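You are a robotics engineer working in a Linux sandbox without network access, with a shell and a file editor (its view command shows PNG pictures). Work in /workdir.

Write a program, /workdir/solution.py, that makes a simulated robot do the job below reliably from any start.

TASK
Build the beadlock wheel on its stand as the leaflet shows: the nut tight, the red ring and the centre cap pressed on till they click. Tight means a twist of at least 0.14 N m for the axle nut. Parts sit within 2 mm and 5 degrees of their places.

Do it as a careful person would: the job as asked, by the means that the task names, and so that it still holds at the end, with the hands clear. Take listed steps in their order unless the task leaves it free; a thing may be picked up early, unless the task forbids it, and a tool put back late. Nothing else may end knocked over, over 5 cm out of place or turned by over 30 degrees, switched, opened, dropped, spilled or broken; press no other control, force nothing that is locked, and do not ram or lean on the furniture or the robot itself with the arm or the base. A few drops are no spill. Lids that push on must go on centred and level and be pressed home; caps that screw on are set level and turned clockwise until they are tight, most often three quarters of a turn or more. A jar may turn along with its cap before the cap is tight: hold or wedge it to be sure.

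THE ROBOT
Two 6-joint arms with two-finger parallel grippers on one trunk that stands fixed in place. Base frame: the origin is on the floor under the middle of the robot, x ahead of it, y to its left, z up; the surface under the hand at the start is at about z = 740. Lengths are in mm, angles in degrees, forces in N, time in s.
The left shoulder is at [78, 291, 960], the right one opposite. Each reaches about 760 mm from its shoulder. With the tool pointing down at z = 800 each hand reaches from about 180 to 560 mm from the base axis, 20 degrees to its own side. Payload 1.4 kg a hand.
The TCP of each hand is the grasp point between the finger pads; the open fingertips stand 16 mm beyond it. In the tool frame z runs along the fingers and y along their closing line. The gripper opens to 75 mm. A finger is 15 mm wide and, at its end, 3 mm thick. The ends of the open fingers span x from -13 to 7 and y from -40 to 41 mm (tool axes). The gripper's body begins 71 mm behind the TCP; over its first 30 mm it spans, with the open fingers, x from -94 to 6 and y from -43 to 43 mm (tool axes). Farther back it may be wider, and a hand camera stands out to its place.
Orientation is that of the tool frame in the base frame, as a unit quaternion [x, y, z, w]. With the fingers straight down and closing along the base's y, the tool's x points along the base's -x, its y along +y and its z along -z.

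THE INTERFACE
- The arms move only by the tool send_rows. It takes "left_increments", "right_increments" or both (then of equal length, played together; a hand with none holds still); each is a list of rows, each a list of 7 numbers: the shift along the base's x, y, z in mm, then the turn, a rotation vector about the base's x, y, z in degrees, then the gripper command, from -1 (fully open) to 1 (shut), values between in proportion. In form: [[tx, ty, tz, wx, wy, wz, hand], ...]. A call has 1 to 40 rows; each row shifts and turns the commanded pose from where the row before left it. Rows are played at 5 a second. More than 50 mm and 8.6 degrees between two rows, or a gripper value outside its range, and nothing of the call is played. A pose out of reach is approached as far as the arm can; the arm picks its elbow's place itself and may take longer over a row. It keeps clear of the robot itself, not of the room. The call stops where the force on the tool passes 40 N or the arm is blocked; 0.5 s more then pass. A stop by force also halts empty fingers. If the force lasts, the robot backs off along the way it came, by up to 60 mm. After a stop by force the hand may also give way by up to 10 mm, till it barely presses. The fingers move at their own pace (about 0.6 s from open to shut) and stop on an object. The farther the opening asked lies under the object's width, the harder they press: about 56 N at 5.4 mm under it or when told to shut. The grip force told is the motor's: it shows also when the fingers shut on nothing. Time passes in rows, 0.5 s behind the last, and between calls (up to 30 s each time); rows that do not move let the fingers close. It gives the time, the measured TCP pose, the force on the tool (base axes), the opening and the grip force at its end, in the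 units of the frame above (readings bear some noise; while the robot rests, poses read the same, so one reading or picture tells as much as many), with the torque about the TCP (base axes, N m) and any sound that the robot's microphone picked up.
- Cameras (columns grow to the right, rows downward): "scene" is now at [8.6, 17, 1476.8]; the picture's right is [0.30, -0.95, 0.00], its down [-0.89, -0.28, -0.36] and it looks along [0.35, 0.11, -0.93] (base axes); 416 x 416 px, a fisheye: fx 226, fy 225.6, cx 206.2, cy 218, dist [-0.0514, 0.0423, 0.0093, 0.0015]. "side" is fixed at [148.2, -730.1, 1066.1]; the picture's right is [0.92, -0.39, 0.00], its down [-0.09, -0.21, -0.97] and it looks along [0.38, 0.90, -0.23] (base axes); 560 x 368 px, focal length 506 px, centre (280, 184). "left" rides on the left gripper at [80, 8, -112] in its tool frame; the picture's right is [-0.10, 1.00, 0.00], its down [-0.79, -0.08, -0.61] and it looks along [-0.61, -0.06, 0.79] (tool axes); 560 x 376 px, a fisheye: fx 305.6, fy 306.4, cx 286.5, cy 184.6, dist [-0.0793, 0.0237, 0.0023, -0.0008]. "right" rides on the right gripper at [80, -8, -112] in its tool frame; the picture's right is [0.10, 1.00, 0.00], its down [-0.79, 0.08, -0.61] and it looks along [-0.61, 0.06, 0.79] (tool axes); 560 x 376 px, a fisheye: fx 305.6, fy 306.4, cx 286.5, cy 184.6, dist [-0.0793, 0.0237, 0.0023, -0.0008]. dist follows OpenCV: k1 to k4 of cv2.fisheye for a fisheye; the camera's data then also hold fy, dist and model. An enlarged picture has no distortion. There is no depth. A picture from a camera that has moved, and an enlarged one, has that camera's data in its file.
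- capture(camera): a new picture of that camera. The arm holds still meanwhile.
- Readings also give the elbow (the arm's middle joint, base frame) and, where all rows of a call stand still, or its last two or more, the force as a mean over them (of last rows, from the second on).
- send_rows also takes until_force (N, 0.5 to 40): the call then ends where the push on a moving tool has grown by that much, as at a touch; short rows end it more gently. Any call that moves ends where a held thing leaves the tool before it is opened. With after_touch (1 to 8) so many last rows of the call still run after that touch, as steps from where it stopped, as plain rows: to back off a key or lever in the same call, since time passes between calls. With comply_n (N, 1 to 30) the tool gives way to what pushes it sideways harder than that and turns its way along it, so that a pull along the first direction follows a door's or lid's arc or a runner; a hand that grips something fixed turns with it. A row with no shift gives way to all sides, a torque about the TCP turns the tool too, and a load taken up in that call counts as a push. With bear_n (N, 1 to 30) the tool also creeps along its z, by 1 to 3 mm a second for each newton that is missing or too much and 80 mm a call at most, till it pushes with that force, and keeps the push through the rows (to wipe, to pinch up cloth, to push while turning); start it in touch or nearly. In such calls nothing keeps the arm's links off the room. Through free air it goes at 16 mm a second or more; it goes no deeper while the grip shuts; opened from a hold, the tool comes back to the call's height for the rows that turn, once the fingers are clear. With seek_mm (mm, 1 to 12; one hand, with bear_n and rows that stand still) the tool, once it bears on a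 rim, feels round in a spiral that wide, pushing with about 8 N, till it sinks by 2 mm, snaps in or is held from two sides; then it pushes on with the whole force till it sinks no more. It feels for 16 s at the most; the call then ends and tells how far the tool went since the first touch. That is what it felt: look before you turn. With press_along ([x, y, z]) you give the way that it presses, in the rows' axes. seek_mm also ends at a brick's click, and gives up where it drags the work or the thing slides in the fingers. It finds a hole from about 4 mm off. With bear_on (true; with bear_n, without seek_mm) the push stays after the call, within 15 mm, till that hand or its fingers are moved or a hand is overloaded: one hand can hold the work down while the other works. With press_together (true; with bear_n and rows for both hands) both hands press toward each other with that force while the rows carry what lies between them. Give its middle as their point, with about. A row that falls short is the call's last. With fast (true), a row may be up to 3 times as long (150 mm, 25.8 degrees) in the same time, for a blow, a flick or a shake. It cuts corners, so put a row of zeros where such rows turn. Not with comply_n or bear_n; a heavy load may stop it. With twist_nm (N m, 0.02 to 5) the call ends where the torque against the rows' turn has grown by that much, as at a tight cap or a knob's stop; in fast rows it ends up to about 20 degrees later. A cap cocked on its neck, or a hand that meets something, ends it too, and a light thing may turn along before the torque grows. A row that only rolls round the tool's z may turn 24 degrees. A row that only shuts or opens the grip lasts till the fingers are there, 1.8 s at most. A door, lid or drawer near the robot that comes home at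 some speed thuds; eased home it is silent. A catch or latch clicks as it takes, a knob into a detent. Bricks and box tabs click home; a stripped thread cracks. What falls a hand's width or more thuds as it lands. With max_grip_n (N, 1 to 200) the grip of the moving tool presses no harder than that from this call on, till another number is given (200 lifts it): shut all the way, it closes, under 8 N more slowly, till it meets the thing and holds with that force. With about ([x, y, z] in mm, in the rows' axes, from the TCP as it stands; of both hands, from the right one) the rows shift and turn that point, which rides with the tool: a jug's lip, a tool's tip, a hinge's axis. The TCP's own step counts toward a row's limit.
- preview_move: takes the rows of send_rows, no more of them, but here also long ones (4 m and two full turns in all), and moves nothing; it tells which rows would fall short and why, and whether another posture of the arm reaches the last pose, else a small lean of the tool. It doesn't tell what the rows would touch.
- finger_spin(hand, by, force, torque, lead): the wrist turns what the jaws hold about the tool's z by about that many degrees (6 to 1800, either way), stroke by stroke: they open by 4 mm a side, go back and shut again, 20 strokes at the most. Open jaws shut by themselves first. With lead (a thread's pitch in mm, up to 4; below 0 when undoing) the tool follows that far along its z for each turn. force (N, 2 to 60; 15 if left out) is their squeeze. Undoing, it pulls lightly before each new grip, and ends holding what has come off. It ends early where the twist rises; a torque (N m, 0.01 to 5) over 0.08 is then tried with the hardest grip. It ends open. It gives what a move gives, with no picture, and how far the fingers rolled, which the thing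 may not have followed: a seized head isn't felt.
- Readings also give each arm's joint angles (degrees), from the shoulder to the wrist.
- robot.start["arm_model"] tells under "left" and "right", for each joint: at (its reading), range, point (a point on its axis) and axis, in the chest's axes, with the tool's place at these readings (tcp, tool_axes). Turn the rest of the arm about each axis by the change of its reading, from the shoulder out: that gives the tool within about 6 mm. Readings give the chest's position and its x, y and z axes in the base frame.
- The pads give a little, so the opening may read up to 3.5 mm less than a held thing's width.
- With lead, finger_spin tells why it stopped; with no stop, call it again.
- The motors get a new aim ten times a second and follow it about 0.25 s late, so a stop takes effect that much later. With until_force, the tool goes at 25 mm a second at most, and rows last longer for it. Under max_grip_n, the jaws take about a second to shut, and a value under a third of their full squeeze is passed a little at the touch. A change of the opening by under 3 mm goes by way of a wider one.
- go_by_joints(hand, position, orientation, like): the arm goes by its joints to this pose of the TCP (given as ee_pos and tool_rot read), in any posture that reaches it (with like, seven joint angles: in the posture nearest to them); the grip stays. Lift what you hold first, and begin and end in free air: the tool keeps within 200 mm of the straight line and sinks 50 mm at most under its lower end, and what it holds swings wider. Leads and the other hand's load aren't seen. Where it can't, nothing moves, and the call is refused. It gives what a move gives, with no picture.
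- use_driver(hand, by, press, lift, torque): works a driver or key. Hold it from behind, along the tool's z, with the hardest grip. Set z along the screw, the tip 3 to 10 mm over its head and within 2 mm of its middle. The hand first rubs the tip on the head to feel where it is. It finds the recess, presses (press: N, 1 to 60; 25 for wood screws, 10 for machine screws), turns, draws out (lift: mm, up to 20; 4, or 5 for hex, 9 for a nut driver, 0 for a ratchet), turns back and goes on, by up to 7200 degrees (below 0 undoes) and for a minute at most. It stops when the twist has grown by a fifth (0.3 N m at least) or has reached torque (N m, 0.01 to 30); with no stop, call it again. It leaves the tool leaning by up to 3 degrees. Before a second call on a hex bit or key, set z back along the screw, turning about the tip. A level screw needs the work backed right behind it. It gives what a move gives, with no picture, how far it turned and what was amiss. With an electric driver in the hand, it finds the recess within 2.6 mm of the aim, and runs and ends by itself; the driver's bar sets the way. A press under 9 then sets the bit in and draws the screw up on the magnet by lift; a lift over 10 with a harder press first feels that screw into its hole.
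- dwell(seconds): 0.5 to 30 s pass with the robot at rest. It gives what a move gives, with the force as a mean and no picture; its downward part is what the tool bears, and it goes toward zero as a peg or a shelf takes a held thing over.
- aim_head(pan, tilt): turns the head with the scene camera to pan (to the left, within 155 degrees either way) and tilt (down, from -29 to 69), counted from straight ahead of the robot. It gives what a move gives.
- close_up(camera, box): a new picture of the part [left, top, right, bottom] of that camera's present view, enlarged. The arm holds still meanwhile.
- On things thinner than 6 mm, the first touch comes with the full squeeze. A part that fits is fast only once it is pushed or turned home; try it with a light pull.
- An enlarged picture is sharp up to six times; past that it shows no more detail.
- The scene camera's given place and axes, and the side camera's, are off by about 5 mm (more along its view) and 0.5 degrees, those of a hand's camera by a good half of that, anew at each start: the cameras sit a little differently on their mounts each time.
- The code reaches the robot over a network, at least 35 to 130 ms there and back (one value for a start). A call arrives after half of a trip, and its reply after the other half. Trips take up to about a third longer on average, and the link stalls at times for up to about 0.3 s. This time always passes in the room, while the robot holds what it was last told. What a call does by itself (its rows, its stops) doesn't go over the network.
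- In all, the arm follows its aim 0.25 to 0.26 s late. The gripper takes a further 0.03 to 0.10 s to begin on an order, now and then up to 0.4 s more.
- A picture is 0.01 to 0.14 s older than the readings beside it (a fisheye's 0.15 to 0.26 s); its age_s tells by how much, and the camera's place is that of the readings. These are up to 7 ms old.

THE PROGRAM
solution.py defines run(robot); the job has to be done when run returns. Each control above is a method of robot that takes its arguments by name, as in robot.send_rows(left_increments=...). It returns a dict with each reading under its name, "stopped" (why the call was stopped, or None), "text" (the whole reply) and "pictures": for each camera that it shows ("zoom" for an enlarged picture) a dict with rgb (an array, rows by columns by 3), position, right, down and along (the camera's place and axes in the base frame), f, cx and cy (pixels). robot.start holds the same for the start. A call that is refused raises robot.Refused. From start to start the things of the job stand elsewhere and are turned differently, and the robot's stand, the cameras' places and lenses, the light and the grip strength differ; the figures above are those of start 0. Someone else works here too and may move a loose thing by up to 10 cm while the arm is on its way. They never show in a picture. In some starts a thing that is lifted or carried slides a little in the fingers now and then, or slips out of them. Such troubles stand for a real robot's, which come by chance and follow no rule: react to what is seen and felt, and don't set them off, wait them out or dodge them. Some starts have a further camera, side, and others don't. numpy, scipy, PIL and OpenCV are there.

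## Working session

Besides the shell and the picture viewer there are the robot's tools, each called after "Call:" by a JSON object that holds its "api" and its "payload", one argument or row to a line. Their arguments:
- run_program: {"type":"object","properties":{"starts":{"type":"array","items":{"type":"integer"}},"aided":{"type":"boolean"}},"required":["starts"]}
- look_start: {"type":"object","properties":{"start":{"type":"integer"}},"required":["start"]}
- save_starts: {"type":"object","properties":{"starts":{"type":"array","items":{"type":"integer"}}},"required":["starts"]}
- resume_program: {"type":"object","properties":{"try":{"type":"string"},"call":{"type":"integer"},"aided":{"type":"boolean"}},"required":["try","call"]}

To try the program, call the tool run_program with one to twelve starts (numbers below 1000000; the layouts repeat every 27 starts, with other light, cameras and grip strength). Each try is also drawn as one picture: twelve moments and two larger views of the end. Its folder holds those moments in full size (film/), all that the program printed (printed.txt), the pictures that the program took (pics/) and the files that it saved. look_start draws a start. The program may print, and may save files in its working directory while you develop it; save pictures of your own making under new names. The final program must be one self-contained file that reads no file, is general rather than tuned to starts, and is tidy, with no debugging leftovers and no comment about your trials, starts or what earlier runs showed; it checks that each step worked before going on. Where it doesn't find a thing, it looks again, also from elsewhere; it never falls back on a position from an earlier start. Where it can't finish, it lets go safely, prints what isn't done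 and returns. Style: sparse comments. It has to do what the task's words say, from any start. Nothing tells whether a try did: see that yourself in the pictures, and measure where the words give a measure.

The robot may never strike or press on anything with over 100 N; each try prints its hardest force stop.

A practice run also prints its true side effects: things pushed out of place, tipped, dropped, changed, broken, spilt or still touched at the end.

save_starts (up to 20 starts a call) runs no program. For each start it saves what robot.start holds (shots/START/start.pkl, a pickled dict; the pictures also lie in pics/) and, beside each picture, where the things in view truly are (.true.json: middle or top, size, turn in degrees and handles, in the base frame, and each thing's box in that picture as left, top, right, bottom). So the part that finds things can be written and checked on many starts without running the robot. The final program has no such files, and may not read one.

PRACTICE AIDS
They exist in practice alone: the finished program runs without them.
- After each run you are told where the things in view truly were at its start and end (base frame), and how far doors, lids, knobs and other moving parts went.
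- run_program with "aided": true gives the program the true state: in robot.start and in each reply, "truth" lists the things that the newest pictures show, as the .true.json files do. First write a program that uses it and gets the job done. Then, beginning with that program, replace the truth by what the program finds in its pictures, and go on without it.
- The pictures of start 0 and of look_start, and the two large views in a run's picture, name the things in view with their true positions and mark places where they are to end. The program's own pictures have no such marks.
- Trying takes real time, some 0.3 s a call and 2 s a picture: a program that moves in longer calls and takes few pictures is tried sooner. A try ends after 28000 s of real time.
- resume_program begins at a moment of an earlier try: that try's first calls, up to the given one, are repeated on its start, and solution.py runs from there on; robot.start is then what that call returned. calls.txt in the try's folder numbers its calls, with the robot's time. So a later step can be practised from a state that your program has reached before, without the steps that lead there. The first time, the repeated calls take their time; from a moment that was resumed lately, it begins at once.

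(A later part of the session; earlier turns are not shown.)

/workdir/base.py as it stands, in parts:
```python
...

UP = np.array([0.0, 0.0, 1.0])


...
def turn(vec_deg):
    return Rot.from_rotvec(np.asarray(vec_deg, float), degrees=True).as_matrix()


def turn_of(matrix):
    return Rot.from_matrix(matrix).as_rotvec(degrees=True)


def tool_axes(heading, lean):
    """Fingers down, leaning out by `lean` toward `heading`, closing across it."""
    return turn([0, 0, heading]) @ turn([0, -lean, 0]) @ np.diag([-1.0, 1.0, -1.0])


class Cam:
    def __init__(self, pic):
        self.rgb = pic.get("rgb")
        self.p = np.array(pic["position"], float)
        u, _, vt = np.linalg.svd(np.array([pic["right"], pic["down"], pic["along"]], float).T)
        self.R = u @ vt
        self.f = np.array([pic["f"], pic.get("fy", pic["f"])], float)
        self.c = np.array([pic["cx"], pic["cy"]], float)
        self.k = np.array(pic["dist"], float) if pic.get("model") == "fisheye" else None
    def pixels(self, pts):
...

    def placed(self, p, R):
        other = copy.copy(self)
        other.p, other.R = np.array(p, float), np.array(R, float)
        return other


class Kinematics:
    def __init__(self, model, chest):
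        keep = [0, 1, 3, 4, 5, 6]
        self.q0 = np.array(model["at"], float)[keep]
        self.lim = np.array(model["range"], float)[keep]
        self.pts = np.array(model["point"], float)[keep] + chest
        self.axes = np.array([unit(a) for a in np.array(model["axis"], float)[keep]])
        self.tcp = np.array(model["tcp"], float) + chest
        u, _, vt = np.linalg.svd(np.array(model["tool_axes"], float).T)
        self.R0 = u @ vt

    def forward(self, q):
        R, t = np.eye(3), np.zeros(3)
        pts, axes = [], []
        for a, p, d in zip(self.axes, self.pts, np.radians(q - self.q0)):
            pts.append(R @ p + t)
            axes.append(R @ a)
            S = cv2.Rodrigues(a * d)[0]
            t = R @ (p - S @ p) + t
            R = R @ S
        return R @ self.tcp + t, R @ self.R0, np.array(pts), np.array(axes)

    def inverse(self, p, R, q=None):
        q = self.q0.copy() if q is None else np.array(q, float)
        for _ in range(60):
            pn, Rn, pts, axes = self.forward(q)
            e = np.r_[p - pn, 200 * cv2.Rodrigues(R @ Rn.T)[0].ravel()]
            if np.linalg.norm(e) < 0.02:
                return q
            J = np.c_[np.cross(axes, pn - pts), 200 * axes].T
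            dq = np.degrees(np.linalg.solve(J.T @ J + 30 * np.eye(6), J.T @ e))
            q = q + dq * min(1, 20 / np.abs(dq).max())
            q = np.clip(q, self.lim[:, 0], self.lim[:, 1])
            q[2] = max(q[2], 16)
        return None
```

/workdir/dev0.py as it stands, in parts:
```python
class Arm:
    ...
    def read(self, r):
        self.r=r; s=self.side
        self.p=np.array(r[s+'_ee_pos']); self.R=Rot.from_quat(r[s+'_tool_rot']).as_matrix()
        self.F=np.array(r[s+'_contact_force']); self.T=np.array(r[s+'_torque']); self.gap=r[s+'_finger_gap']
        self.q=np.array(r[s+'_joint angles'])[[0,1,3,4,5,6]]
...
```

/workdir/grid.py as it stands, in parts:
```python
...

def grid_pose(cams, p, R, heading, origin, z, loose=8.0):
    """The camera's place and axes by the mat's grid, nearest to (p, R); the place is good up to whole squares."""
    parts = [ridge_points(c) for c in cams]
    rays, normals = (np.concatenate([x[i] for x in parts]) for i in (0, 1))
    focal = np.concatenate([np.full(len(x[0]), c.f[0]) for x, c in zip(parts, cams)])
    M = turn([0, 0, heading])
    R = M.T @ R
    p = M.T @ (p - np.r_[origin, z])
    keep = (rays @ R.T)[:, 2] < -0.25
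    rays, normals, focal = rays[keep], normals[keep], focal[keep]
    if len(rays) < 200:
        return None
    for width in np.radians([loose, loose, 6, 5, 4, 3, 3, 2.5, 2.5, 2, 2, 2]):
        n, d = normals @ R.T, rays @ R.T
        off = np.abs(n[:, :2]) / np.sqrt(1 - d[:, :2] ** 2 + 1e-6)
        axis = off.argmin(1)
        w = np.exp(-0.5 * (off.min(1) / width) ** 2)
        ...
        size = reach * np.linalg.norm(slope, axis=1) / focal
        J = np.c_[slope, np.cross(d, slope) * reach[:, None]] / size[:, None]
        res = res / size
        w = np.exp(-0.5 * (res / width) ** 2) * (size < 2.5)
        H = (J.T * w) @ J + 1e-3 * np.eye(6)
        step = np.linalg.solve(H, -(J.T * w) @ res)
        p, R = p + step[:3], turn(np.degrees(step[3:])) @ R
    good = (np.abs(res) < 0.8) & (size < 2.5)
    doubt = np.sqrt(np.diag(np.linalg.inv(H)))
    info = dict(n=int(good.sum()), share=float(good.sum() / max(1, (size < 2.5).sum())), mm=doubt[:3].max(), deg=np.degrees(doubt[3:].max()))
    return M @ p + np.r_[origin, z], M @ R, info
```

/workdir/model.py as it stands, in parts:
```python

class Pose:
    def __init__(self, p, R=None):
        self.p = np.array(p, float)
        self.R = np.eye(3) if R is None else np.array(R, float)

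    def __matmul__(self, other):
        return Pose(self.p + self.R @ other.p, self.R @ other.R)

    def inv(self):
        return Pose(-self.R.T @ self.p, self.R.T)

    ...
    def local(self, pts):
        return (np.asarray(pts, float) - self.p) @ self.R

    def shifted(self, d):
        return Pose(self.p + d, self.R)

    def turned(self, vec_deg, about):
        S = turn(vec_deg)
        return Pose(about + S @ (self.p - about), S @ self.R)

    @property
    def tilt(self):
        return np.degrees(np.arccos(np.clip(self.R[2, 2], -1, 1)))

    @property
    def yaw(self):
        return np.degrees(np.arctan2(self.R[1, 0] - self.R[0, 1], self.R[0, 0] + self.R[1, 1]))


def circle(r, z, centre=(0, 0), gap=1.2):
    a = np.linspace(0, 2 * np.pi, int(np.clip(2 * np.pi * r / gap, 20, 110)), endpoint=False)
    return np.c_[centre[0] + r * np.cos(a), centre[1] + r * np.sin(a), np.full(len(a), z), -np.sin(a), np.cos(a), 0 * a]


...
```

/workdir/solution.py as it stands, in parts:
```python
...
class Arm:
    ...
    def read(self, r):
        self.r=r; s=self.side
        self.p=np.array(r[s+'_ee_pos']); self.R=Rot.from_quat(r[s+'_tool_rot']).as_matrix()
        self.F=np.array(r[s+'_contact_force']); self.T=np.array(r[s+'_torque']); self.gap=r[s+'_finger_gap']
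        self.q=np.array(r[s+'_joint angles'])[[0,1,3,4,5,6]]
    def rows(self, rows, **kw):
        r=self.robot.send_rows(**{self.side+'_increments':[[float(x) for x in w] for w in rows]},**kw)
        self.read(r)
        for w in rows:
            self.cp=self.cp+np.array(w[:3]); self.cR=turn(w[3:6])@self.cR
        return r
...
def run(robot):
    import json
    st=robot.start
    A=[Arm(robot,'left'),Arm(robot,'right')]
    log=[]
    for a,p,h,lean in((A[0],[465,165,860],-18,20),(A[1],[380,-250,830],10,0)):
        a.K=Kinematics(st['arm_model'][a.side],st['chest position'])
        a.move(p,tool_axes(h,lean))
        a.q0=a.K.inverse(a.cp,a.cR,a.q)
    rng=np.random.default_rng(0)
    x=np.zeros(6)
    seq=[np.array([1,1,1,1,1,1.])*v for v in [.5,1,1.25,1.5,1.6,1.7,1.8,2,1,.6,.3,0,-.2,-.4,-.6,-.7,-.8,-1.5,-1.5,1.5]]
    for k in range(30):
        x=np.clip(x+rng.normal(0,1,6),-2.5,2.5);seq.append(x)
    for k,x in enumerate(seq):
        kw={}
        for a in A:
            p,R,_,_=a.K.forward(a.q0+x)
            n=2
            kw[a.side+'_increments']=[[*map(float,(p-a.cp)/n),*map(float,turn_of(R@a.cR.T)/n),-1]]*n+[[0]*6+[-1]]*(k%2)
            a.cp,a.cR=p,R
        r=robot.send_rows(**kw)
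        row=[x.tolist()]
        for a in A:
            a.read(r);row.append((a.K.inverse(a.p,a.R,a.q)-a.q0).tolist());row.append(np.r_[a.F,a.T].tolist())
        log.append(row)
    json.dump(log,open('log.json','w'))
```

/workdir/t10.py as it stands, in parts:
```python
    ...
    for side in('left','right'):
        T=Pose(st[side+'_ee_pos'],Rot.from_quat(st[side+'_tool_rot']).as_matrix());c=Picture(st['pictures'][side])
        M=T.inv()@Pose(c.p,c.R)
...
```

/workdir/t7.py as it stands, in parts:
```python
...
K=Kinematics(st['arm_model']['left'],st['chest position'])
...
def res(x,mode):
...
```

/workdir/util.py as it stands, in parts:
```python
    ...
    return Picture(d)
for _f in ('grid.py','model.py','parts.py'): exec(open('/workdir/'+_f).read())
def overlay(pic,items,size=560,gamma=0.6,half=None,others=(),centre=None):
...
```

View /workdir/v/a.png

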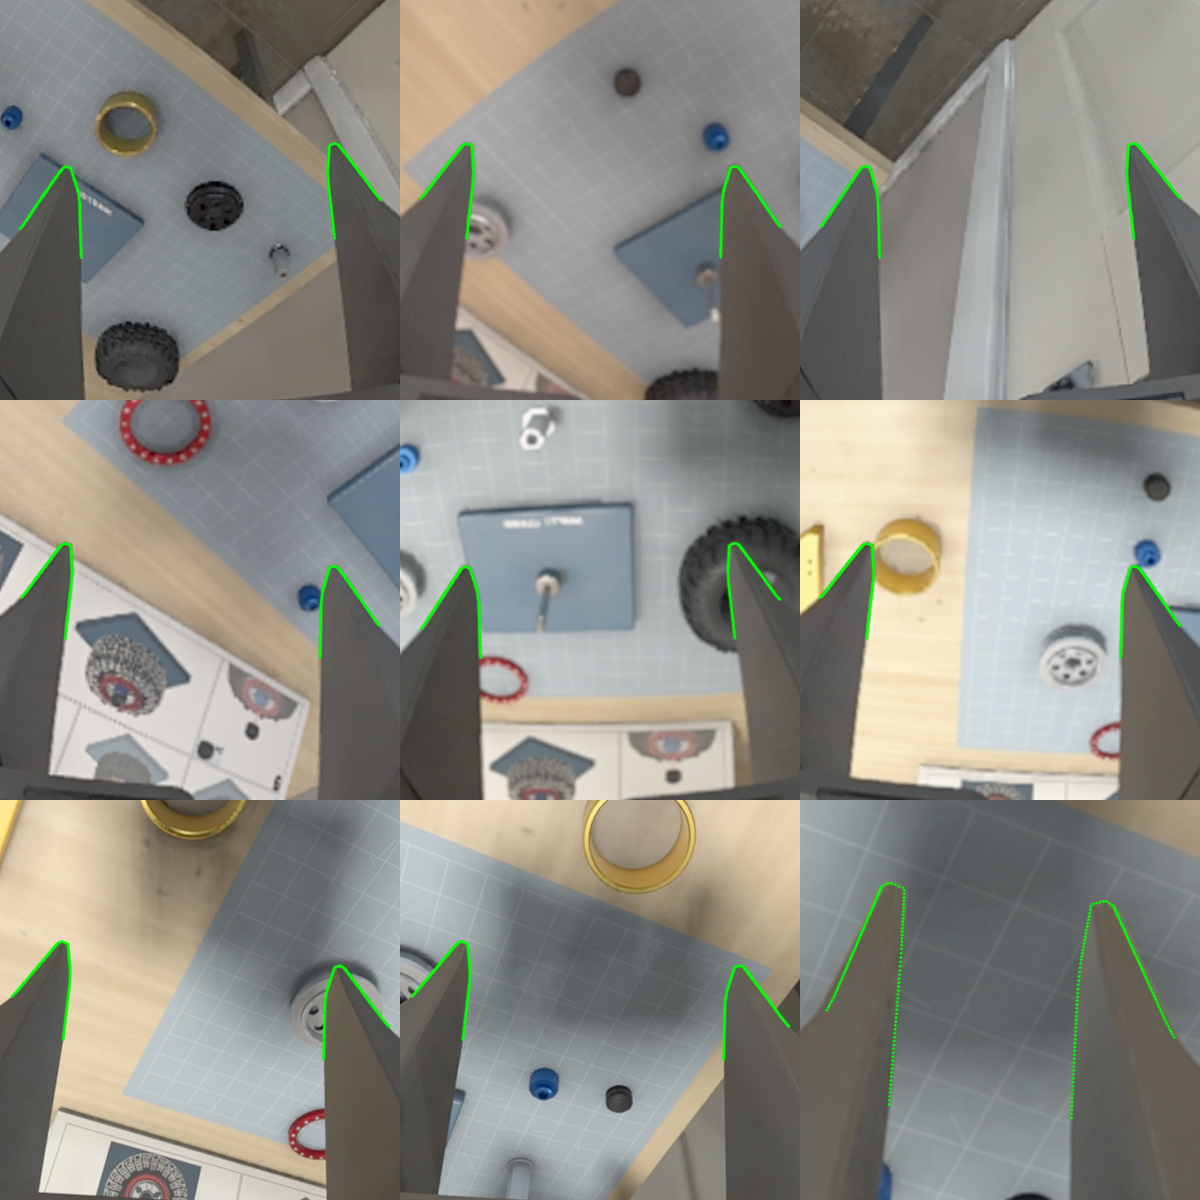

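```bash
cd /workdir && cat > t11.py <<'EOF'
exec(open('t7.py').read().split('sig=')[0])
sig=np.r_[[2]*6,[3]*3,[.3]*3,[3]*3,[.2]*3,[1]*6,[.5]*6]
print('fk-read',np.std([np.r_[d['fk'][0]-d['tp'],turn_of(d['fk'][1]@d['tR'].T)] for d in D],0),np.mean([np.r_[d['fk'][0]-d['tp'],turn_of(d['fk'][1]@d['tR'].T)] for d in D],0))
M=[Pose(d['tp'],d['tR']).inv()@Pose(d['rp'],d['rR']) for d in D];print(np.std([m.p for m in M],0),np.mean([m.p for m in M],0),np.std([turn_of(m.R@M[0].R.T) for m in M],0))
M=Pose(np.mean([m.p for m in M],0),Rot.from_matrix([m.R for m in M]).mean().as_matrix());print(M.R.round(4).tolist())
def go(tag):
    r=least_squares(lambda x:np.r_[res(x,1).ravel()/.4,x/sig],np.zeros(30));print(tag,np.round(res(r.x,1).std(0)/[1,1,1,4,4,4],3).tolist());return r.x
x=go('cam');print(x.reshape(5,6))
for tag in('ee','fk','mix'):
    for d in D:
        T=Pose(d['tp'],d['tR']) if tag=='ee' else Pose(*d['fk'][:2])
        if tag=='mix':
            p,R,pts,ax=d['fk'];J=np.c_[np.radians(np.cross(ax,p-pts)),ax].T;w=np.array([1/.12]*3+[1/.1]*3)
            e=np.r_[d['tp']-p,turn_of(d['tR']@R.T)]*w;J=J*w[:,None]
            T=Pose(*K.forward(d['q']+np.linalg.solve(J.T@J+np.eye(6)/.05**2,J.T@e))[:2])
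        C=T@M;d['rp'],d['rR']=C.p,C.R
    go(tag)
EOF
python t11.py
```

```text
fk-read [0.27 0.26 0.26 0.06 0.06 0.06] [-0.12 -0.12  0.09  0.02 -0.   -0.01]
[0.35 0.31 0.22] [  80.03    7.55 -111.27] [0.05 0.05 0.04]
[[-0.0968, -0.7869, -0.6095], [0.9953, -0.0766, -0.0591], [-0.0002, -0.6124, 0.7906]]
cam [0.501, 0.669, 0.256, 0.087, 0.083, 0.156]
[[-0.59  0.11  0.26 -0.5  -1.58  2.43]
 [ 3.32 -0.36 -0.13 -0.34  0.28 -0.04]
 [ 1.53  3.76  4.98  0.14 -1.   -0.11]
 [-0.    0.47 -0.31  2.28  1.23  0.88]
 [ 0.    0.    0.    0.    0.    0.  ]]
ee [0.498, 0.672, 0.279, 0.103, 0.092, 0.167]
fk [0.474, 0.675, 0.284, 0.098, 0.09, 0.164]
mix [0.479, 0.665, 0.254, 0.093, 0.085, 0.163]
```

```bash
cd /workdir && python - <<'EOF'
import re
m=open('model.py').read()
i=m.index('class Pose:');j=m.index('def circle')
pose=m[i:j]
open('model.py','w').write('\n\n'+m[j:])
b=open('base.py').read()
b=b.replace('class Cam:',pose+'class Cam:')
b=b[:b.index('    def forward(self, q):')]+'''    def forward(self, q):
        """The tool's pose, and a point and the direction of each joint's axis."""
        R, t = np.eye(3), np.zeros(3)
        pts, axes = [], []
        for a, p, d in zip(self.axes, self.pts, np.radians(q - self.q0)):
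            pts.append(R @ p + t)
            axes.append(R @ a)
            S = cv2.Rodrigues(a * d)[0]
            t = R @ (p - S @ p) + t
            R = R @ S
        return Pose(R @ self.tcp + t, R @ self.R0), np.array(pts), np.array(axes)

    def inverse(self, goal, q):
        q, last = np.array(q, float), np.inf
        for i in range(50):
            now, pts, axes = self.forward(q)
            e = np.r_[goal.p - now.p, 200 * cv2.Rodrigues(goal.R @ now.R.T)[0].ravel()]
            miss = np.linalg.norm(e)
            if miss < 0.02:
                return q
            if i > 8 and miss > 0.98 * last:
                break
            last = miss
            J = np.c_[np.cross(axes, now.p - pts), 200 * axes].T
            dq = np.degrees(np.linalg.solve(J.T @ J + 30 * np.eye(6), J.T @ e))
            q = np.clip(q + dq * min(1, 30 / np.abs(dq).max()), *self.lim.T)
        return None
'''
b=b.replace('''        self.pts = np.array(model["point"]''','''        self.lim[2, 0] = 16
        self.pts = np.array(model["point"]''')
b=b.replace('''    def placed(self, p, R):
        other = copy.copy(self)
        other.p, other.R = np.array(p, float), np.array(R, float)
        return other''','''    def placed(self, pose):
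        other = copy.copy(self)
        other.p, other.R = pose.p, pose.R
        return other

    @property
    def pose(self):
        return Pose(self.p, self.R)''')
b=b.replace('''    @property
    def tilt(self):''','''    def to(self, other):
        """The shift and the turn that lead to another pose."""
        return np.r_[other.p - self.p, turn_of(other.R @ self.R.T)]

    def plus(self, step):
        return Pose(self.p + step[:3], turn(step[3:]) @ self.R)

    @property
    def tilt(self):''')
b=b.replace('''    return Rot.from_rotvec(np.asarray(vec_deg, float), degrees=True).as_matrix()''','''    return cv2.Rodrigues(np.radians(np.asarray(vec_deg, float)))[0]''')
b=b.replace('UP = np.array([0.0, 0.0, 1.0])','UP = np.array([0.0, 0.0, 1.0])\nTABLE = 740.0')
open('base.py','w').write(b)
g=open('grid.py').read()
g=g.replace('''def grid_pose(cams, p, R, heading, origin, z, loose=8.0):
    """The camera's place and axes by the mat's grid, nearest to (p, R); the place is good up to whole squares."""''','''def grid_pose(cams, guess, mat, loose=8.0):
    """The camera's pose by the mat's grid, good up to whole squares, and its covariance."""''')
g=g.replace('''    M = turn([0, 0, heading])
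    R = M.T @ R
    p = M.T @ (p - np.r_[origin, z])
''','''    p, R = mat.local(guess.p), mat.R.T @ guess.R
''')
g=g[:g.index("    doubt = np.sqrt")]+'''    if good.sum() < max(150, 0.45 * (size < 2.5).sum()):
        return None
    axes = np.kron(np.diag([1, np.degrees(1)]), mat.R)
    return mat @ Pose(p, R), 4 * axes @ np.linalg.inv(H) @ axes.T
'''
open('grid.py','w').write(g)
EOF
cat > arm.py <<'EOF'


class Trouble(Exception):
    pass


class Calibration:
    """Where the tool truly is at given joint readings: a Kalman filter on joint offsets, sag and a local rest."""

    DOUBT = np.r_[[2.0] * 6, 0, 0.6, 0.6, 2, 1.5, 0.8, 7, 7, 6, 0.5, 0.5, 0.5, [0.8] * 3, [0.35] * 3, [0.7] * 3, [0.16] * 3]

    def __init__(self, kin):
        self.kin, self.x, self.P = kin, np.zeros(30), np.diag(self.DOUBT ** 2)
        self.last = None

    def nearness(self, tool):
        return 0.0 if self.last is None else np.exp(-np.linalg.norm(self.last.to(tool) * [1, 1, 1, 3, 3, 3]) / 250)

    def weights(self, q):
        tool, pts, axes = self.kin.forward(q)
        return tool, (np.cross((pts[3] + tool.p) / 2 - pts, -UP) * axes).sum(1) / 300, pts, axes

    def tool(self, q):
        told, load, _, _ = self.weights(q)
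        tool = self.kin.forward(q + self.x[:6] + self.x[6:12] * load)[0]
        tool = tool.turned(self.x[15:18], np.array([400, 0, TABLE])).shifted(self.x[12:15])
        return (tool @ Pose(self.x[18:21], turn(self.x[21:24]))).plus(self.x[24:] * self.nearness(told))

    def joints(self, goal, q):
        aim = goal
        for _ in range(6):
            q = self.kin.inverse(aim.plus(self.tool(q).to(self.kin.forward(q)[0])) if aim is goal else aim, q)
            if q is None:
                return None
            miss = self.tool(q).to(goal)
            if np.abs(miss).max() < 0.04:
                break
            aim = self.kin.forward(q)[0].plus(miss)
        return q

    def slopes(self, q, point):
        tool, load, pts, axes = self.weights(q)

        def spin(ways, centres):
            return np.c_[np.radians(np.cross(ways, point - centres)), ways].T

        def slide(ways):
            return np.c_[ways, np.zeros((3, 3))].T

        eye, joints = np.eye(3), spin(axes, pts)
        return np.hstack([joints, joints * load, slide(eye), spin(eye, np.array([400, 0, TABLE])),
                          slide(tool.R.T), spin(tool.R.T, tool.p), slide(eye), spin(eye, tool.p)])

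    def come_to(self, q):
        told = self.kin.forward(q)[0]
        keep = np.r_[np.ones(24), np.full(6, 0.95 * self.nearness(told))]
        self.x, self.last = self.x * keep, told
        self.P = self.P * np.outer(keep, keep) + np.diag((1 - keep ** 2) * self.DOUBT ** 2)

    def spread(self, q, point):
        J = self.slopes(q, point)
        return J @ self.P @ J.T

    def learn(self, q, mount, seen, noise, gate=60):
        J = self.slopes(q, seen.p)
        S = J @ self.P @ J.T + noise
        gain, before = self.P @ J.T @ np.linalg.inv(S), self.x
        miss = (self.tool(q) @ mount).to(seen)
        if miss @ np.linalg.solve(S, miss) > gate:
            return False
        for _ in range(3):
            self.x = before + gain @ ((self.tool(q) @ mount).to(seen) + J @ (self.x - before))
        self.P = self.P - gain @ J @ self.P
        return True


class Arm:
    """One arm, steered in joint space so that the play that friction leaves in each joint can be made up for."""

    PLAY = np.array([[-0.35, -1.55, -0.85, -0.75, -0.6, -0.6], [0.35, 1.0, 0.7, 0.55, 0.6, 0.6]])

    def __init__(self, robot, side):
        start = robot.start
        self.robot, self.side, self.sign = robot, side, 1 if side == "left" else -1
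        self.kin = Kinematics(start["arm_model"][side], np.array(start["chest position"], float))
        self.cal = Calibration(self.kin)
        self.read(start)
        self.sent, self.aim, self.play = self.told, self.q.copy(), self.PLAY.copy()
        self.lens = Cam(start["pictures"][side])
        self.nominal = self.mount = self.told.inv() @ self.lens.pose
        self.grip, self.heard = -1.0, []

    def read(self, reply):
        s = self.side
        self.reply, self.gap = reply, reply[s + "_finger_gap"]
        self.force, self.torque = np.array(reply[s + "_contact_force"]), np.array(reply[s + "_torque"])
        self.told = Pose(reply[s + "_ee_pos"], Rot.from_quat(reply[s + "_tool_rot"]).as_matrix())
        q = np.array(reply[s + "_joint angles"], float)[[0, 1, 3, 4, 5, 6]]
        tool, pts, axes = self.kin.forward(q)
        weight = np.repeat([1 / 0.12, 1 / 0.08], 3)
        J = np.c_[np.radians(np.cross(axes, tool.p - pts)), axes].T * weight[:, None]
        self.q = q + np.linalg.solve(J.T @ J + np.eye(6) / 0.05 ** 2, J.T @ (tool.to(self.told) * weight))

    @property
    def tool(self):
        return self.cal.tool(self.q)

    def joints(self, goal, q=None):
        q = self.cal.joints(goal, self.q if q is None else q)
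        if q is None:
            raise Trouble("a pose is out of the %s arm's reach" % self.side)
        return q

    def send(self, aims, hold=1, **options):
        """Plays joint aims as rows. Gives why they ended early, if they did."""
        rows, pose = [], self.sent
        for aim in aims:
            step = pose.to(self.kin.forward(aim)[0])
            n = int(np.ceil(max(np.linalg.norm(step[:3]) / 48, np.linalg.norm(step[3:]) / 8.4, 1)))
            rows += [[*map(float, step / n), self.grip]] * n
            pose = pose.plus(step)
        rows += [[0.0] * 6 + [self.grip]] * hold
        for i in range(0, len(rows), 40):
            self.read(self.robot.send_rows(**{self.side + "_increments": rows[i:i + 40]}, **options))
            self.heard += [str(v) for k, v in self.reply.items() if "sound" in k]
            why = self.reply["stopped"] or next((k for k in self.reply if "reach" in k), None)
            if why:
                self.resync()
                return why
        self.sent, self.aim = pose, aims[-1] if len(aims) else self.aim
        return None

    def resync(self):
        self.sent, self.aim = self.told, self.q.copy()

    def lead(self, q, before, aim, least=0.03):
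        """The aim that brings each joint from `before` to q against its friction."""
        way = q - before
        rest = np.clip(aim, q + 0.8 * self.play[0], q + 0.8 * self.play[1])
        return np.where(np.abs(way) < least, rest, q + np.where(way > 0, self.play[1], self.play[0]))

    def follow(self, path, hold=1, **options):
        aims, before, aim = [], self.q, self.aim
        for q in path:
            aim = self.lead(q, before, aim)
            aims.append(aim)
            before = q
        return self.send(aims, hold, **options)

    def line(self, goal, step=20.0):
        """Joint angles along the straight way to a pose, slowing toward its end."""
        start, q, path = self.tool, self.q, []
        way = start.to(goal)
        n = int(np.ceil(1.3 * max(np.linalg.norm(way[:3]) / step, np.linalg.norm(way[3:]) / 6, 0.5)))
        for t in np.arange(1, n + 1) / n:
            q = self.joints(start.plus(way * (t + 0.3 * np.sin(np.pi * t) * t)), q)
            path.append(q)
        return path

    def move(self, goal, step=20.0, hold=1, **options):
        return self.follow(self.line(goal, step), hold, **options)

    def swing(self, q_end, hold=1):
        """Goes by the joints, never lower than the straight way."""
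        a, b = self.kin.forward(self.q)[0], self.kin.forward(q_end)[0]
        n = int(np.ceil(1.3 * max(np.linalg.norm(b.p - a.p) / 35, np.abs(q_end - self.q).max() / 6, 1)))
        path = []
        for t in np.arange(1, n + 1) / n:
            t += 0.3 * np.sin(np.pi * t) * t
            q = self.q + t * (q_end - self.q)
            pose = self.kin.forward(q)[0]
            sag = a.p[2] + t * (b.p[2] - a.p[2]) - pose.p[2]
            raised = self.kin.inverse(pose.shifted(UP * sag), q) if sag > 1 else q
            path.append(q if raised is None else raised)
        return self.follow(path, hold)

    def settle(self, goal, within=0.4, tries=7):
        """Creeps up to a pose in free air and learns the joints' play on the way."""
        for _ in range(tries):
            miss = self.tool.to(goal)
            if np.linalg.norm(miss[:3]) < within and np.linalg.norm(miss[3:]) < within + 0.2:
                break
            q, before = self.joints(goal), self.q
            if self.send([self.lead(q, before, self.aim)]):
                break
            for j in np.nonzero(np.abs(q - before) >= 0.03)[0]:
                side = int(q[j] > before[j])
                change = np.clip(self.aim[j] - self.q[j] - self.play[side, j], -0.6, 0.6)
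                self.play[side, j] += change
                self.play[1 - side, j] += 0.4 * change
        return self.tool.to(goal)

    def open_to(self, gap, **options):
        self.grip = float(np.clip(1 - gap / 37.6, -1, 1))
        self.send([], 1, **options)
EOF
cat > e4.py <<'EOF'

def run(robot):
    np.set_printoptions(suppress=True,precision=2,linewidth=170)
    A=[Arm(robot,'left'),Arm(robot,'right')]
    for a in A:
        q=a.joints(Pose([215,340*a.sign,990],tool_axes(14*a.sign,0)))
        print(q,a.swing(q),a.q)
    r=robot.aim_head(pan=10,tilt=58)
    cam=Cam(robot.capture(camera='scene')['pictures']['scene'])
    for x in (300,600):
        for y in (-290,-40,210,480):
            u,v=cam.pixels([x,y,750])
            robot.close_up(camera='scene',box=[int(u-50),int(v-50),int(u+50),int(v+50)])
EOF
cat base.py grid.py model.py arm.py e4.py > solution.py; python -c "
exec(open('solution.py').read())
import pickle
class R: start=pickle.load(open('shots/2/start.pkl','rb'))
for s in('left','right'):
    a=Arm(R,s);print(a.q,a.joints(Pose([215,340*a.sign,990],tool_axes(14*a.sign,0))))
"
```

```text
[15.0196554  11.94365226 96.71270102 71.06084137 89.77468007 14.6950248 ] [-14.42978716 -14.82642001 115.17754137  79.64396234  89.99604101
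  -0.43092993]
[45.55616779 19.31719806 87.02424697 73.42980296 89.32086716 44.92383732] [-14.31878457 -14.86242393 115.20295632  79.65605995  90.00000196
  -0.31261344]
```

Call:
{"api": "run_program", "payload": {
  "starts": [0,1,2,5,8,10,11,17,18,22,23,26]
}}

```text
start 0: the program ran to its end; ended at 8 s after 12 calls; force stops 0; side effects: none; picture: runs/008_start0/film.png
truly, at the start (base frame, mm): hexagon hub middle [577.0, 215.0, 758.0], turned 100.0 degrees; back rim half middle [510.0, 150.0, 748.0], turned -101.0 degrees; brass weight ring middle [410.0, 81.0, 753.0], turned 33.0 degrees; crawler tyre middle [723.0, 42.0, 762.0], turned -104.0 degrees; front rim half middle [501.0, -196.0, 753.0], turned -152.0 degrees; axle nut middle [395.0, -25.0, 748.0], turned 106.0 degrees; beadlock ring middle [260.0, -74.0, 743.0], turned -88.0 degrees; centre cap middle [365.0, -95.0, 745.0], turned 129.0 degrees; printed bumper middle [237.0, -216.0, 749.0], turned -51.0 degrees; wheel stand middle [516.0, 0.0, 776.0], turned -135.0 degrees; brown mailer left inner wall middle [144.0, -283.0, 741.0], turned to -0.0 degrees (shut 90.0, open 0.0); brown mailer left wall top middle [122.0, -306.0, 741.0], turned to -0.0 degrees (shut 90.0, open 0.0); brown mailer left outer wall middle [99.0, -328.0, 741.0], turned to -0.0 degrees (shut 90.0, open 0.0); brown mailer left back ear middle [147.0, -392.0, 741.0], turned to 0.0 degrees (shut 90.0, open 0.0); brown mailer left lid wing middle [198.0, -455.0, 741.0], turned to 0.0 degrees (shut 90.0, open 0.0); wheel leaflet middle [684.0, -274.0, 873.0], turned -134.0 degrees
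truly, at the end (base frame, mm): hexagon hub middle [577.0, 215.0, 758.0], turned 100.0 degrees; back rim half middle [510.0, 150.0, 748.0], turned -101.0 degrees; brass weight ring middle [410.0, 81.0, 753.0], turned 33.0 degrees; crawler tyre middle [723.0, 42.0, 762.0], turned -104.0 degrees; front rim half middle [501.0, -196.0, 753.0], turned -152.0 degrees; axle nut middle [395.0, -25.0, 748.0], turned 106.0 degrees; beadlock ring middle [260.0, -74.0, 743.0], turned -88.0 degrees; centre cap middle [365.0, -95.0, 745.0], turned 129.0 degrees; brown mailer left back ear middle [147.0, -392.0, 741.0], turned to 0.0 degrees (shut 90.0, open 0.0); brown mailer left inner wall middle [144.0, -283.0, 741.0], turned to -0.0 degrees (shut 90.0, open 0.0); printed bumper middle [237.0, -216.0, 749.0], turned -51.0 degrees; brown mailer left lid wing middle [198.0, -455.0, 741.0], turned to 0.0 degrees (shut 90.0, open 0.0); brown mailer back wall middle [73.0, -469.0, 741.0], turned to -0.0 degrees (shut 90.0, open 0.0); brown mailer lid middle [128.0, -524.0, 741.0], turned to -0.0 degrees (shut 90.0, open 0.0); brown mailer middle [16.0, -412.0, 741.0], turned -135.0 degrees; brown mailer tuck flap middle [181.0, -577.0, 741.0], turned to -0.0 degrees (shut 90.0, open 0.0)
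truly, parts that move: brown mailer left inner wall turns from 90 (shut) to 0 (open) degrees: -0 at the start, -0 to -0 on the way, -0 at the end; brown mailer left wall top turns from 90 (shut) to 0 (open) degrees: -0 at the start, -0 to -0 on the way, -0 at the end; brown mailer left outer wall turns from 90 (shut) to 0 (open) degrees: -0 at the start, -0 to -0 on the way, -0 at the end; brown mailer left back ear turns from 90 (shut) to 0 (open) degrees: 0 at the start, 0 to 0 on the way, 0 at the end; brown mailer left lid wing turns from 90 (shut) to 0 (open) degrees: 0 at the start, 0 to 0 on the way, 0 at the end; door lever turns from 0 (shut) to 40 (open) degrees: -0 at the start, -0 to -0 on the way, -0 at the end; door turns from 0 (shut) to 100 (open) degrees: 0 at the start, 0 to 0 on the way, 0 at the end; brown mailer back wall turns from 90 (shut) to 0 (open) degrees: -0 at the start, -0 to -0 on the way, -0 at the end
[-14.4  -14.89 115.22  79.67  90.    -0.4 ] None [-14.41 -15.67 115.17  79.43  89.93  -0.61]
[-14.36 -14.89 115.22  79.68  90.01  -0.36] None [-14.2  -15.64 115.17  79.6   90.11  -0.51]

start 1: the program ran to its end; ended at 7 s after 12 calls; force stops 0; side effects: none; picture: runs/008_start1/film.png
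truly, at the start (base frame, mm): hexagon hub middle [377.0, 61.0, 758.0], turned 158.0 degrees; back rim half middle [472.0, 163.0, 748.0], turned 15.0 degrees; brass weight ring middle [236.0, 9.0, 753.0], turned -152.0 degrees; crawler tyre middle [591.0, 41.0, 762.0], turned 92.0 degrees; front rim half middle [301.0, -135.0, 753.0], turned 154.0 degrees; axle nut middle [494.0, -115.0, 748.0], turned -76.0 degrees; beadlock ring middle [356.0, -229.0, 743.0], turned -13.0 degrees; centre cap middle [255.0, -78.0, 745.0], turned 25.0 degrees; door lever middle [467.0, 483.0, 1021.0], turned to -0.0 degrees (shut 0.0, open 40.0); door middle [263.0, 687.0, 999.0], turned to 0.0 degrees (shut 0.0, open 100.0); wheel leaflet middle [566.0, -316.0, 873.0], turned -128.0 degrees; wheel stand middle [410.0, -35.0, 776.0], turned -135.0 degrees; printed bumper middle [131.0, -251.0, 749.0], turned -51.0 degrees
truly, at the end (base frame, mm): hexagon hub middle [377.0, 61.0, 758.0], turned 158.0 degrees; back rim half middle [472.0, 163.0, 748.0], turned 15.0 degrees; brass weight ring middle [236.0, 9.0, 753.0], turned -152.0 degrees; crawler tyre middle [591.0, 41.0, 762.0], turned 92.0 degrees; front rim half middle [301.0, -135.0, 753.0], turned 154.0 degrees; axle nut middle [494.0, -115.0, 748.0], turned -76.0 degrees; beadlock ring middle [356.0, -229.0, 743.0], turned -13.0 degrees; centre cap middle [255.0, -78.0, 745.0], turned 25.0 degrees; printed bumper middle [131.0, -251.0, 749.0], turned -51.0 degrees; door lever middle [467.0, 483.0, 1021.0], turned to -0.0 degrees (shut 0.0, open 40.0); brown mailer left lid wing middle [92.0, -490.0, 741.0], turned to 0.0 degrees (shut 90.0, open 0.0); door middle [263.0, 687.0, 999.0], turned to 0.0 degrees (shut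 0.0, open 100.0); brown mailer lid middle [22.0, -560.0, 741.0], turned to -0.0 degrees (shut 90.0, open 0.0); wheel leaflet middle [566.0, -316.0, 873.0], turned -128.0 degrees; brown mailer back wall middle [-33.0, -504.0, 741.0], turned to -0.0 degrees (shut 90.0, open 0.0); brown mailer tuck flap middle [75.0, -613.0, 741.0], turned to -0.0 degrees (shut 90.0, open 0.0)
truly, parts that move: door lever turns from 0 (shut) to 40 (open) degrees: -0 at the start, -0 to -0 on the way, -0 at the end; door turns from 0 (shut) to 100 (open) degrees: 0 at the start, 0 to 0 on the way, 0 at the end; brown mailer lid turns from 90 (shut) to 0 (open) degrees: -0 at the start, -0 to -0 on the way, -0 at the end; brown mailer back wall turns from 90 (shut) to 0 (open) degrees: -0 at the start, -0 to -0 on the way, -0 at the end; brown mailer tuck flap turns from 90 (shut) to 0 (open) degrees: -0 at the start, -0 to -0 on the way, -0 at the end; brown mailer left lid wing turns from 90 (shut) to 0 (open) degrees: 0 at the start, 0 to 0 on the way, 0 at the end
[-14.38 -14.84 115.21  79.63  90.    -0.38] None [-14.4  -15.59 114.87  79.67  89.89  -0.5 ]
[-14.32 -14.83 115.21  79.62  90.    -0.32] None [-14.37 -15.79 115.12  79.65  90.17  -0.27]

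start 2: the program ran to its end; ended at 8 s after 12 calls; force stops 0; side effects: none; picture: runs/008_start2/film.png
truly, at the start (base frame, mm): hexagon hub middle [350.0, 168.0, 758.0], turned -35.0 degrees; back rim half middle [320.0, 329.0, 748.0], turned 13.0 degrees; brass weight ring middle [381.0, -103.0, 753.0], turned 50.0 degrees; crawler tyre middle [472.0, 311.0, 762.0], turned -101.0 degrees; front rim half middle [467.0, 32.0, 753.0], turned -161.0 degrees; axle nut middle [365.0, 72.0, 748.0], turned -16.0 degrees; beadlock ring middle [583.0, 102.0, 743.0], turned -93.0 degrees; centre cap middle [312.0, 68.0, 745.0], turned -90.0 degrees; wheel stand middle [465.0, 165.0, 776.0], turned -90.0 degrees; printed bumper middle [420.0, -185.0, 749.0], turned -6.0 degrees; brown mailer left inner wall middle [402.0, -299.0, 741.0], turned to -0.0 degrees (shut 90.0, open 0.0); brown mailer left wall top middle [402.0, -330.0, 741.0], turned to -0.0 degrees (shut 90.0, open 0.0); brown mailer left front ear middle [323.0, -373.0, 741.0], turned to -0.0 degrees (shut 90.0, open 0.0); brown mailer left outer wall middle [402.0, -363.0, 741.0], turned to -0.0 degrees (shut 90.0, open 0.0); door lever middle [139.0, 572.0, 1021.0], turned to -0.0 degrees (shut 0.0, open 40.0); wheel leaflet middle [740.0, 110.0, 873.0], turned -90.0 degrees
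truly, at the end (base frame, mm): hexagon hub middle [350.0, 168.0, 758.0], turned -35.0 degrees; back rim half middle [320.0, 329.0, 748.0], turned 13.0 degrees; brass weight ring middle [381.0, -103.0, 753.0], turned 50.0 degrees; crawler tyre middle [472.0, 311.0, 762.0], turned -101.0 degrees; front rim half middle [467.0, 32.0, 753.0], turned -161.0 degrees; axle nut middle [365.0, 72.0, 748.0], turned -16.0 degrees; beadlock ring middle [583.0, 102.0, 743.0], turned -93.0 degrees; centre cap middle [312.0, 68.0, 745.0], turned -90.0 degrees; door lever middle [139.0, 572.0, 1021.0], turned to -0.0 degrees (shut 0.0, open 40.0); brown mailer left front ear middle [323.0, -373.0, 741.0], turned to -0.0 degrees (shut 90.0, open 0.0); brown mailer front wall middle [322.0, -480.0, 741.0], turned to 0.0 degrees (shut 90.0, open 0.0); brown mailer left wall top middle [402.0, -330.0, 741.0], turned to -0.0 degrees (shut 90.0, open 0.0); brown mailer left outer wall middle [402.0, -363.0, 741.0], turned to -0.0 degrees (shut 90.0, open 0.0); brown mailer left inner wall middle [402.0, -299.0, 741.0], turned to -0.0 degrees (shut 90.0, open 0.0); brown mailer middle [402.0, -480.0, 741.0], turned -90.0 degrees; printed bumper middle [420.0, -185.0, 749.0], turned -6.0 degrees
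truly, parts that move: brown mailer left inner wall turns from 90 (shut) to 0 (open) degrees: -0 at the start, -0 to -0 on the way, -0 at the end; brown mailer left wall top turns from 90 (shut) to 0 (open) degrees: -0 at the start, -0 to -0 on the way, -0 at the end; brown mailer left front ear turns from 90 (shut) to 0 (open) degrees: -0 at the start, -0 to -0 on the way, -0 at the end; brown mailer left outer wall turns from 90 (shut) to 0 (open) degrees: -0 at the start, -0 to -0 on the way, -0 at the end; door lever turns from 0 (shut) to 40 (open) degrees: -0 at the start, -0 to -0 on the way, -0 at the end; door turns from 0 (shut) to 100 (open) degrees: 0 at the start, 0 to 0 on the way, 0 at the end; brown mailer front wall turns from 90 (shut) to 0 (open) degrees: 0 at the start, 0 to 0 on the way, 0 at the end
[-14.43 -14.83 115.18  79.64  90.    -0.43] None [-14.35 -15.76 115.02  79.65  90.46  -0.64]
[-14.32 -14.86 115.2   79.66  90.    -0.31] None [-14.28 -15.79 115.29  79.48  90.57  -0.39]

start 5: the program ran to its end; ended at 9 s after 12 calls; force stops 0; side effects: none; picture: runs/008_start5/film.png
truly, at the start (base frame, mm): hexagon hub middle [503.0, 232.0, 758.0], turned -3.0 degrees; back rim half middle [594.0, 261.0, 748.0], turned 93.0 degrees; brass weight ring middle [417.0, 64.0, 753.0], turned 85.0 degrees; crawler tyre middle [683.0, 131.0, 762.0], turned -61.0 degrees; front rim half middle [500.0, -88.0, 753.0], turned -143.0 degrees; axle nut middle [426.0, -51.0, 748.0], turned -120.0 degrees; beadlock ring middle [338.0, -73.0, 743.0], turned 176.0 degrees; centre cap middle [663.0, -3.0, 745.0], turned -168.0 degrees; printed bumper middle [272.0, -180.0, 749.0], turned -51.0 degrees; brown mailer left inner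 wall middle [179.0, -248.0, 741.0], turned to -0.0 degrees (shut 90.0, open 0.0); brown mailer left wall top middle [157.0, -270.0, 741.0], turned to -0.0 degrees (shut 90.0, open 0.0); brown mailer left outer wall middle [134.0, -293.0, 741.0], turned to -0.0 degrees (shut 90.0, open 0.0); brown mailer left back ear middle [183.0, -356.0, 741.0], turned to 0.0 degrees (shut 90.0, open 0.0); wheel stand middle [552.0, 35.0, 776.0], turned -135.0 degrees; brown mailer left lid wing middle [233.0, -420.0, 741.0], turned to 0.0 degrees (shut 90.0, open 0.0)
truly, at the end (base frame, mm): hexagon hub middle [503.0, 232.0, 758.0], turned -3.0 degrees; back rim half middle [594.0, 261.0, 748.0], turned 93.0 degrees; brass weight ring middle [417.0, 64.0, 753.0], turned 85.0 degrees; crawler tyre middle [683.0, 131.0, 762.0], turned -61.0 degrees; front rim half middle [500.0, -88.0, 753.0], turned -143.0 degrees; axle nut middle [426.0, -51.0, 748.0], turned -120.0 degrees; beadlock ring middle [338.0, -73.0, 743.0], turned 176.0 degrees; centre cap middle [663.0, -3.0, 745.0], turned -168.0 degrees; brown mailer left back ear middle [183.0, -356.0, 741.0], turned to 0.0 degrees (shut 90.0, open 0.0); brown mailer left lid wing middle [233.0, -420.0, 741.0], turned to 0.0 degrees (shut 90.0, open 0.0); brown mailer left wall top middle [157.0, -270.0, 741.0], turned to -0.0 degrees (shut 90.0, open 0.0); brown mailer left outer wall middle [134.0, -293.0, 741.0], turned to -0.0 degrees (shut 90.0, open 0.0); brown mailer left inner wall middle [179.0, -248.0, 741.0], turned to -0.0 degrees (shut 90.0, open 0.0); brown mailer back wall middle [108.0, -433.0, 741.0], turned to -0.0 degrees (shut 90.0, open 0.0); printed bumper middle [272.0, -180.0, 749.0], turned -51.0 degrees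; brown mailer lid middle [164.0, -489.0, 741.0], turned to -0.0 degrees (shut 90.0, open 0.0)
truly, parts that move: brown mailer left inner wall turns from 90 (shut) to 0 (open) degrees: -0 at the start, -0 to -0 on the way, -0 at the end; brown mailer left wall top turns from 90 (shut) to 0 (open) degrees: -0 at the start, -0 to -0 on the way, -0 at the end; brown mailer left outer wall turns from 90 (shut) to 0 (open) degrees: -0 at the start, -0 to -0 on the way, -0 at the end; brown mailer left back ear turns from 90 (shut) to 0 (open) degrees: 0 at the start, 0 to 0 on the way, 0 at the end; brown mailer left lid wing turns from 90 (shut) to 0 (open) degrees: 0 at the start, 0 to 0 on the way, 0 at the end; brown mailer back wall turns from 90 (shut) to 0 (open) degrees: -0 at the start, -0 to -0 on the way, -0 at the end; brown mailer lid turns from 90 (shut) to 0 (open) degrees: -0 at the start, -0 to -0 on the way, -0 at the end
[-14.4  -14.88 115.2   79.68  90.    -0.39] None [-14.42 -15.89 115.19  80.09  90.2   -0.4 ]
[-14.36 -14.9  115.22  79.68  90.    -0.35] None [-13.89 -15.88 115.32  79.58  90.49  -0.21]

start 8: the program ran to its end; ended at 6 s after 12 calls; force stops 0; side effects: none; picture: runs/008_start8/film.png
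truly, at the start (base frame, mm): hexagon hub middle [314.0, -200.0, 758.0], turned 93.0 degrees; back rim half middle [566.0, 71.0, 748.0], turned 0.0 degrees; brass weight ring middle [431.0, -27.0, 753.0], turned 107.0 degrees; crawler tyre middle [717.0, -43.0, 762.0], turned -49.0 degrees; front rim half middle [450.0, -158.0, 753.0], turned 134.0 degrees; axle nut middle [677.0, -154.0, 748.0], turned 44.0 degrees; beadlock ring middle [460.0, -293.0, 743.0], turned 138.0 degrees; centre cap middle [340.0, -150.0, 745.0], turned 173.0 degrees; printed bumper middle [272.0, -322.0, 749.0], turned -51.0 degrees; door middle [404.0, 617.0, 999.0], turned to 0.0 degrees (shut 0.0, open 100.0); brown mailer left inner wall middle [179.0, -389.0, 741.0], turned to -0.0 degrees (shut 90.0, open 0.0); door lever middle [609.0, 412.0, 1021.0], turned to -0.0 degrees (shut 0.0, open 40.0); brown mailer left wall top middle [157.0, -412.0, 741.0], turned to -0.0 degrees (shut 90.0, open 0.0); brown mailer left outer wall middle [134.0, -435.0, 741.0], turned to -0.0 degrees (shut 90.0, open 0.0); brown mailer left back ear middle [183.0, -498.0, 741.0], turned to 0.0 degrees (shut 90.0, open 0.0); wheel stand middle [552.0, -106.0, 776.0], turned -135.0 degrees
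truly, at the end (base frame, mm): hexagon hub middle [314.0, -200.0, 758.0], turned 93.0 degrees; back rim half middle [566.0, 71.0, 748.0], turned 0.0 degrees; brass weight ring middle [431.0, -27.0, 753.0], turned 107.0 degrees; crawler tyre middle [717.0, -43.0, 762.0], turned -49.0 degrees; front rim half middle [450.0, -158.0, 753.0], turned 134.0 degrees; axle nut middle [677.0, -154.0, 748.0], turned 44.0 degrees; beadlock ring middle [460.0, -293.0, 743.0], turned 138.0 degrees; centre cap middle [340.0, -150.0, 745.0], turned 173.0 degrees; printed bumper middle [272.0, -322.0, 749.0], turned -51.0 degrees; brown mailer left inner wall middle [179.0, -389.0, 741.0], turned to -0.0 degrees (shut 90.0, open 0.0); brown mailer left wall top middle [157.0, -412.0, 741.0], turned to -0.0 degrees (shut 90.0, open 0.0); brown mailer left outer wall middle [134.0, -435.0, 741.0], turned to -0.0 degrees (shut 90.0, open 0.0); brown mailer left back ear middle [183.0, -498.0, 741.0], turned to 0.0 degrees (shut 90.0, open 0.0); door middle [404.0, 617.0, 999.0], turned to 0.0 degrees (shut 0.0, open 100.0); brown mailer left lid wing middle [233.0, -561.0, 741.0], turned to 0.0 degrees (shut 90.0, open 0.0); brown mailer middle [51.0, -518.0, 741.0], turned -135.0 degrees
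truly, parts that move: door turns from 0 (shut) to 100 (open) degrees: 0 at the start, 0 to 0 on the way, 0 at the end; brown mailer left inner wall turns from 90 (shut) to 0 (open) degrees: -0 at the start, -0 to -0 on the way, -0 at the end; door lever turns from 0 (shut) to 40 (open) degrees: -0 at the start, -0 to -0 on the way, -0 at the end; brown mailer left wall top turns from 90 (shut) to 0 (open) degrees: -0 at the start, -0 to -0 on the way, -0 at the end; brown mailer left outer wall turns from 90 (shut) to 0 (open) degrees: -0 at the start, -0 to -0 on the way, -0 at the end; brown mailer left back ear turns from 90 (shut) to 0 (open) degrees: 0 at the start, 0 to 0 on the way, 0 at the end; brown mailer left lid wing turns from 90 (shut) to 0 (open) degrees: 0 at the start, 0 to 0 on the way, 0 at the end
[-14.4  -14.86 115.21  79.65  90.    -0.39] None [-14.42 -15.7  115.04  79.54  89.91  -0.62]
[-14.34 -14.87 115.2   79.66  90.    -0.34] None [-14.5  -15.93 115.2   79.8   90.31  -0.49]

start 10: the program ran to its end; ended at 9 s after 12 calls; force stops 0; side effects: none; picture: runs/008_start10/film.png
truly, at the start (base frame, mm): hexagon hub middle [325.0, 96.0, 758.0], turned -35.0 degrees; back rim half middle [330.0, 304.0, 748.0], turned -2.0 degrees; brass weight ring middle [406.0, 156.0, 753.0], turned -72.0 degrees; crawler tyre middle [465.0, 294.0, 762.0], turned 65.0 degrees; front rim half middle [424.0, -166.0, 753.0], turned -13.0 degrees; axle nut middle [606.0, 267.0, 748.0], turned -78.0 degrees; beadlock ring middle [504.0, -27.0, 743.0], turned -105.0 degrees; centre cap middle [619.0, 1.0, 745.0], turned 2.0 degrees; printed bumper middle [470.0, -235.0, 749.0], turned -6.0 degrees; wheel stand middle [515.0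, 115.0, 776.0], turned -90.0 degrees; door lever middle [189.0, 522.0, 1021.0], turned to -0.0 degrees (shut 0.0, open 40.0); brown mailer left inner wall middle [452.0, -349.0, 741.0], turned to -0.0 degrees (shut 90.0, open 0.0); brown mailer left wall top middle [452.0, -380.0, 741.0], turned to -0.0 degrees (shut 90.0, open 0.0); brown mailer left front ear middle [373.0, -423.0, 741.0], turned to -0.0 degrees (shut 90.0, open 0.0)
truly, at the end (base frame, mm): hexagon hub middle [325.0, 96.0, 758.0], turned -35.0 degrees; back rim half middle [330.0, 304.0, 748.0], turned -2.0 degrees; brass weight ring middle [406.0, 156.0, 753.0], turned -72.0 degrees; crawler tyre middle [465.0, 294.0, 762.0], turned 65.0 degrees; front rim half middle [424.0, -166.0, 753.0], turned -13.0 degrees; axle nut middle [606.0, 267.0, 748.0], turned -78.0 degrees; beadlock ring middle [504.0, -27.0, 743.0], turned -105.0 degrees; centre cap middle [619.0, 1.0, 745.0], turned 2.0 degrees; door lever middle [189.0, 522.0, 1021.0], turned to -0.0 degrees (shut 0.0, open 40.0); brown mailer left front ear middle [373.0, -423.0, 741.0], turned to -0.0 degrees (shut 90.0, open 0.0); brown mailer left inner wall middle [452.0, -349.0, 741.0], turned to -0.0 degrees (shut 90.0, open 0.0); brown mailer left wall top middle [452.0, -380.0, 741.0], turned to -0.0 degrees (shut 90.0, open 0.0); brown mailer front wall middle [372.0, -530.0, 741.0], turned to 0.0 degrees (shut 90.0, open 0.0); brown mailer left outer wall middle [452.0, -413.0, 741.0], turned to -0.0 degrees (shut 90.0, open 0.0); door middle [-100.0, 522.0, 999.0], turned to 0.0 degrees (shut 0.0, open 100.0); printed bumper middle [470.0, -235.0, 749.0], turned -6.0 degrees
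truly, parts that move: door lever turns from 0 (shut) to 40 (open) degrees: -0 at the start, -0 to -0 on the way, -0 at the end; brown mailer left inner wall turns from 90 (shut) to 0 (open) degrees: -0 at the start, -0 to -0 on the way, -0 at the end; brown mailer left wall top turns from 90 (shut) to 0 (open) degrees: -0 at the start, -0 to -0 on the way, -0 at the end; brown mailer left front ear turns from 90 (shut) to 0 (open) degrees: -0 at the start, -0 to -0 on the way, -0 at the end; door turns from 0 (shut) to 100 (open) degrees: 0 at the start, 0 to 0 on the way, 0 at the end; brown mailer front wall turns from 90 (shut) to 0 (open) degrees: 0 at the start, 0 to 0 on the way, 0 at the end; brown mailer left outer wall turns from 90 (shut) to 0 (open) degrees: -0 at the start, -0 to -0 on the way, -0 at the end
[-14.4  -14.86 115.18  79.67  90.    -0.4 ] None [-14.14 -15.78 115.02  79.67  90.61  -0.5 ]
[-14.33 -14.87 115.19  79.68  90.    -0.33] None [-14.   -15.8  115.09  79.71  90.49  -0.41]

start 11: the program ran to its end; ended at 7 s after 12 calls; force stops 0; side effects: none; picture: runs/008_start11/film.png
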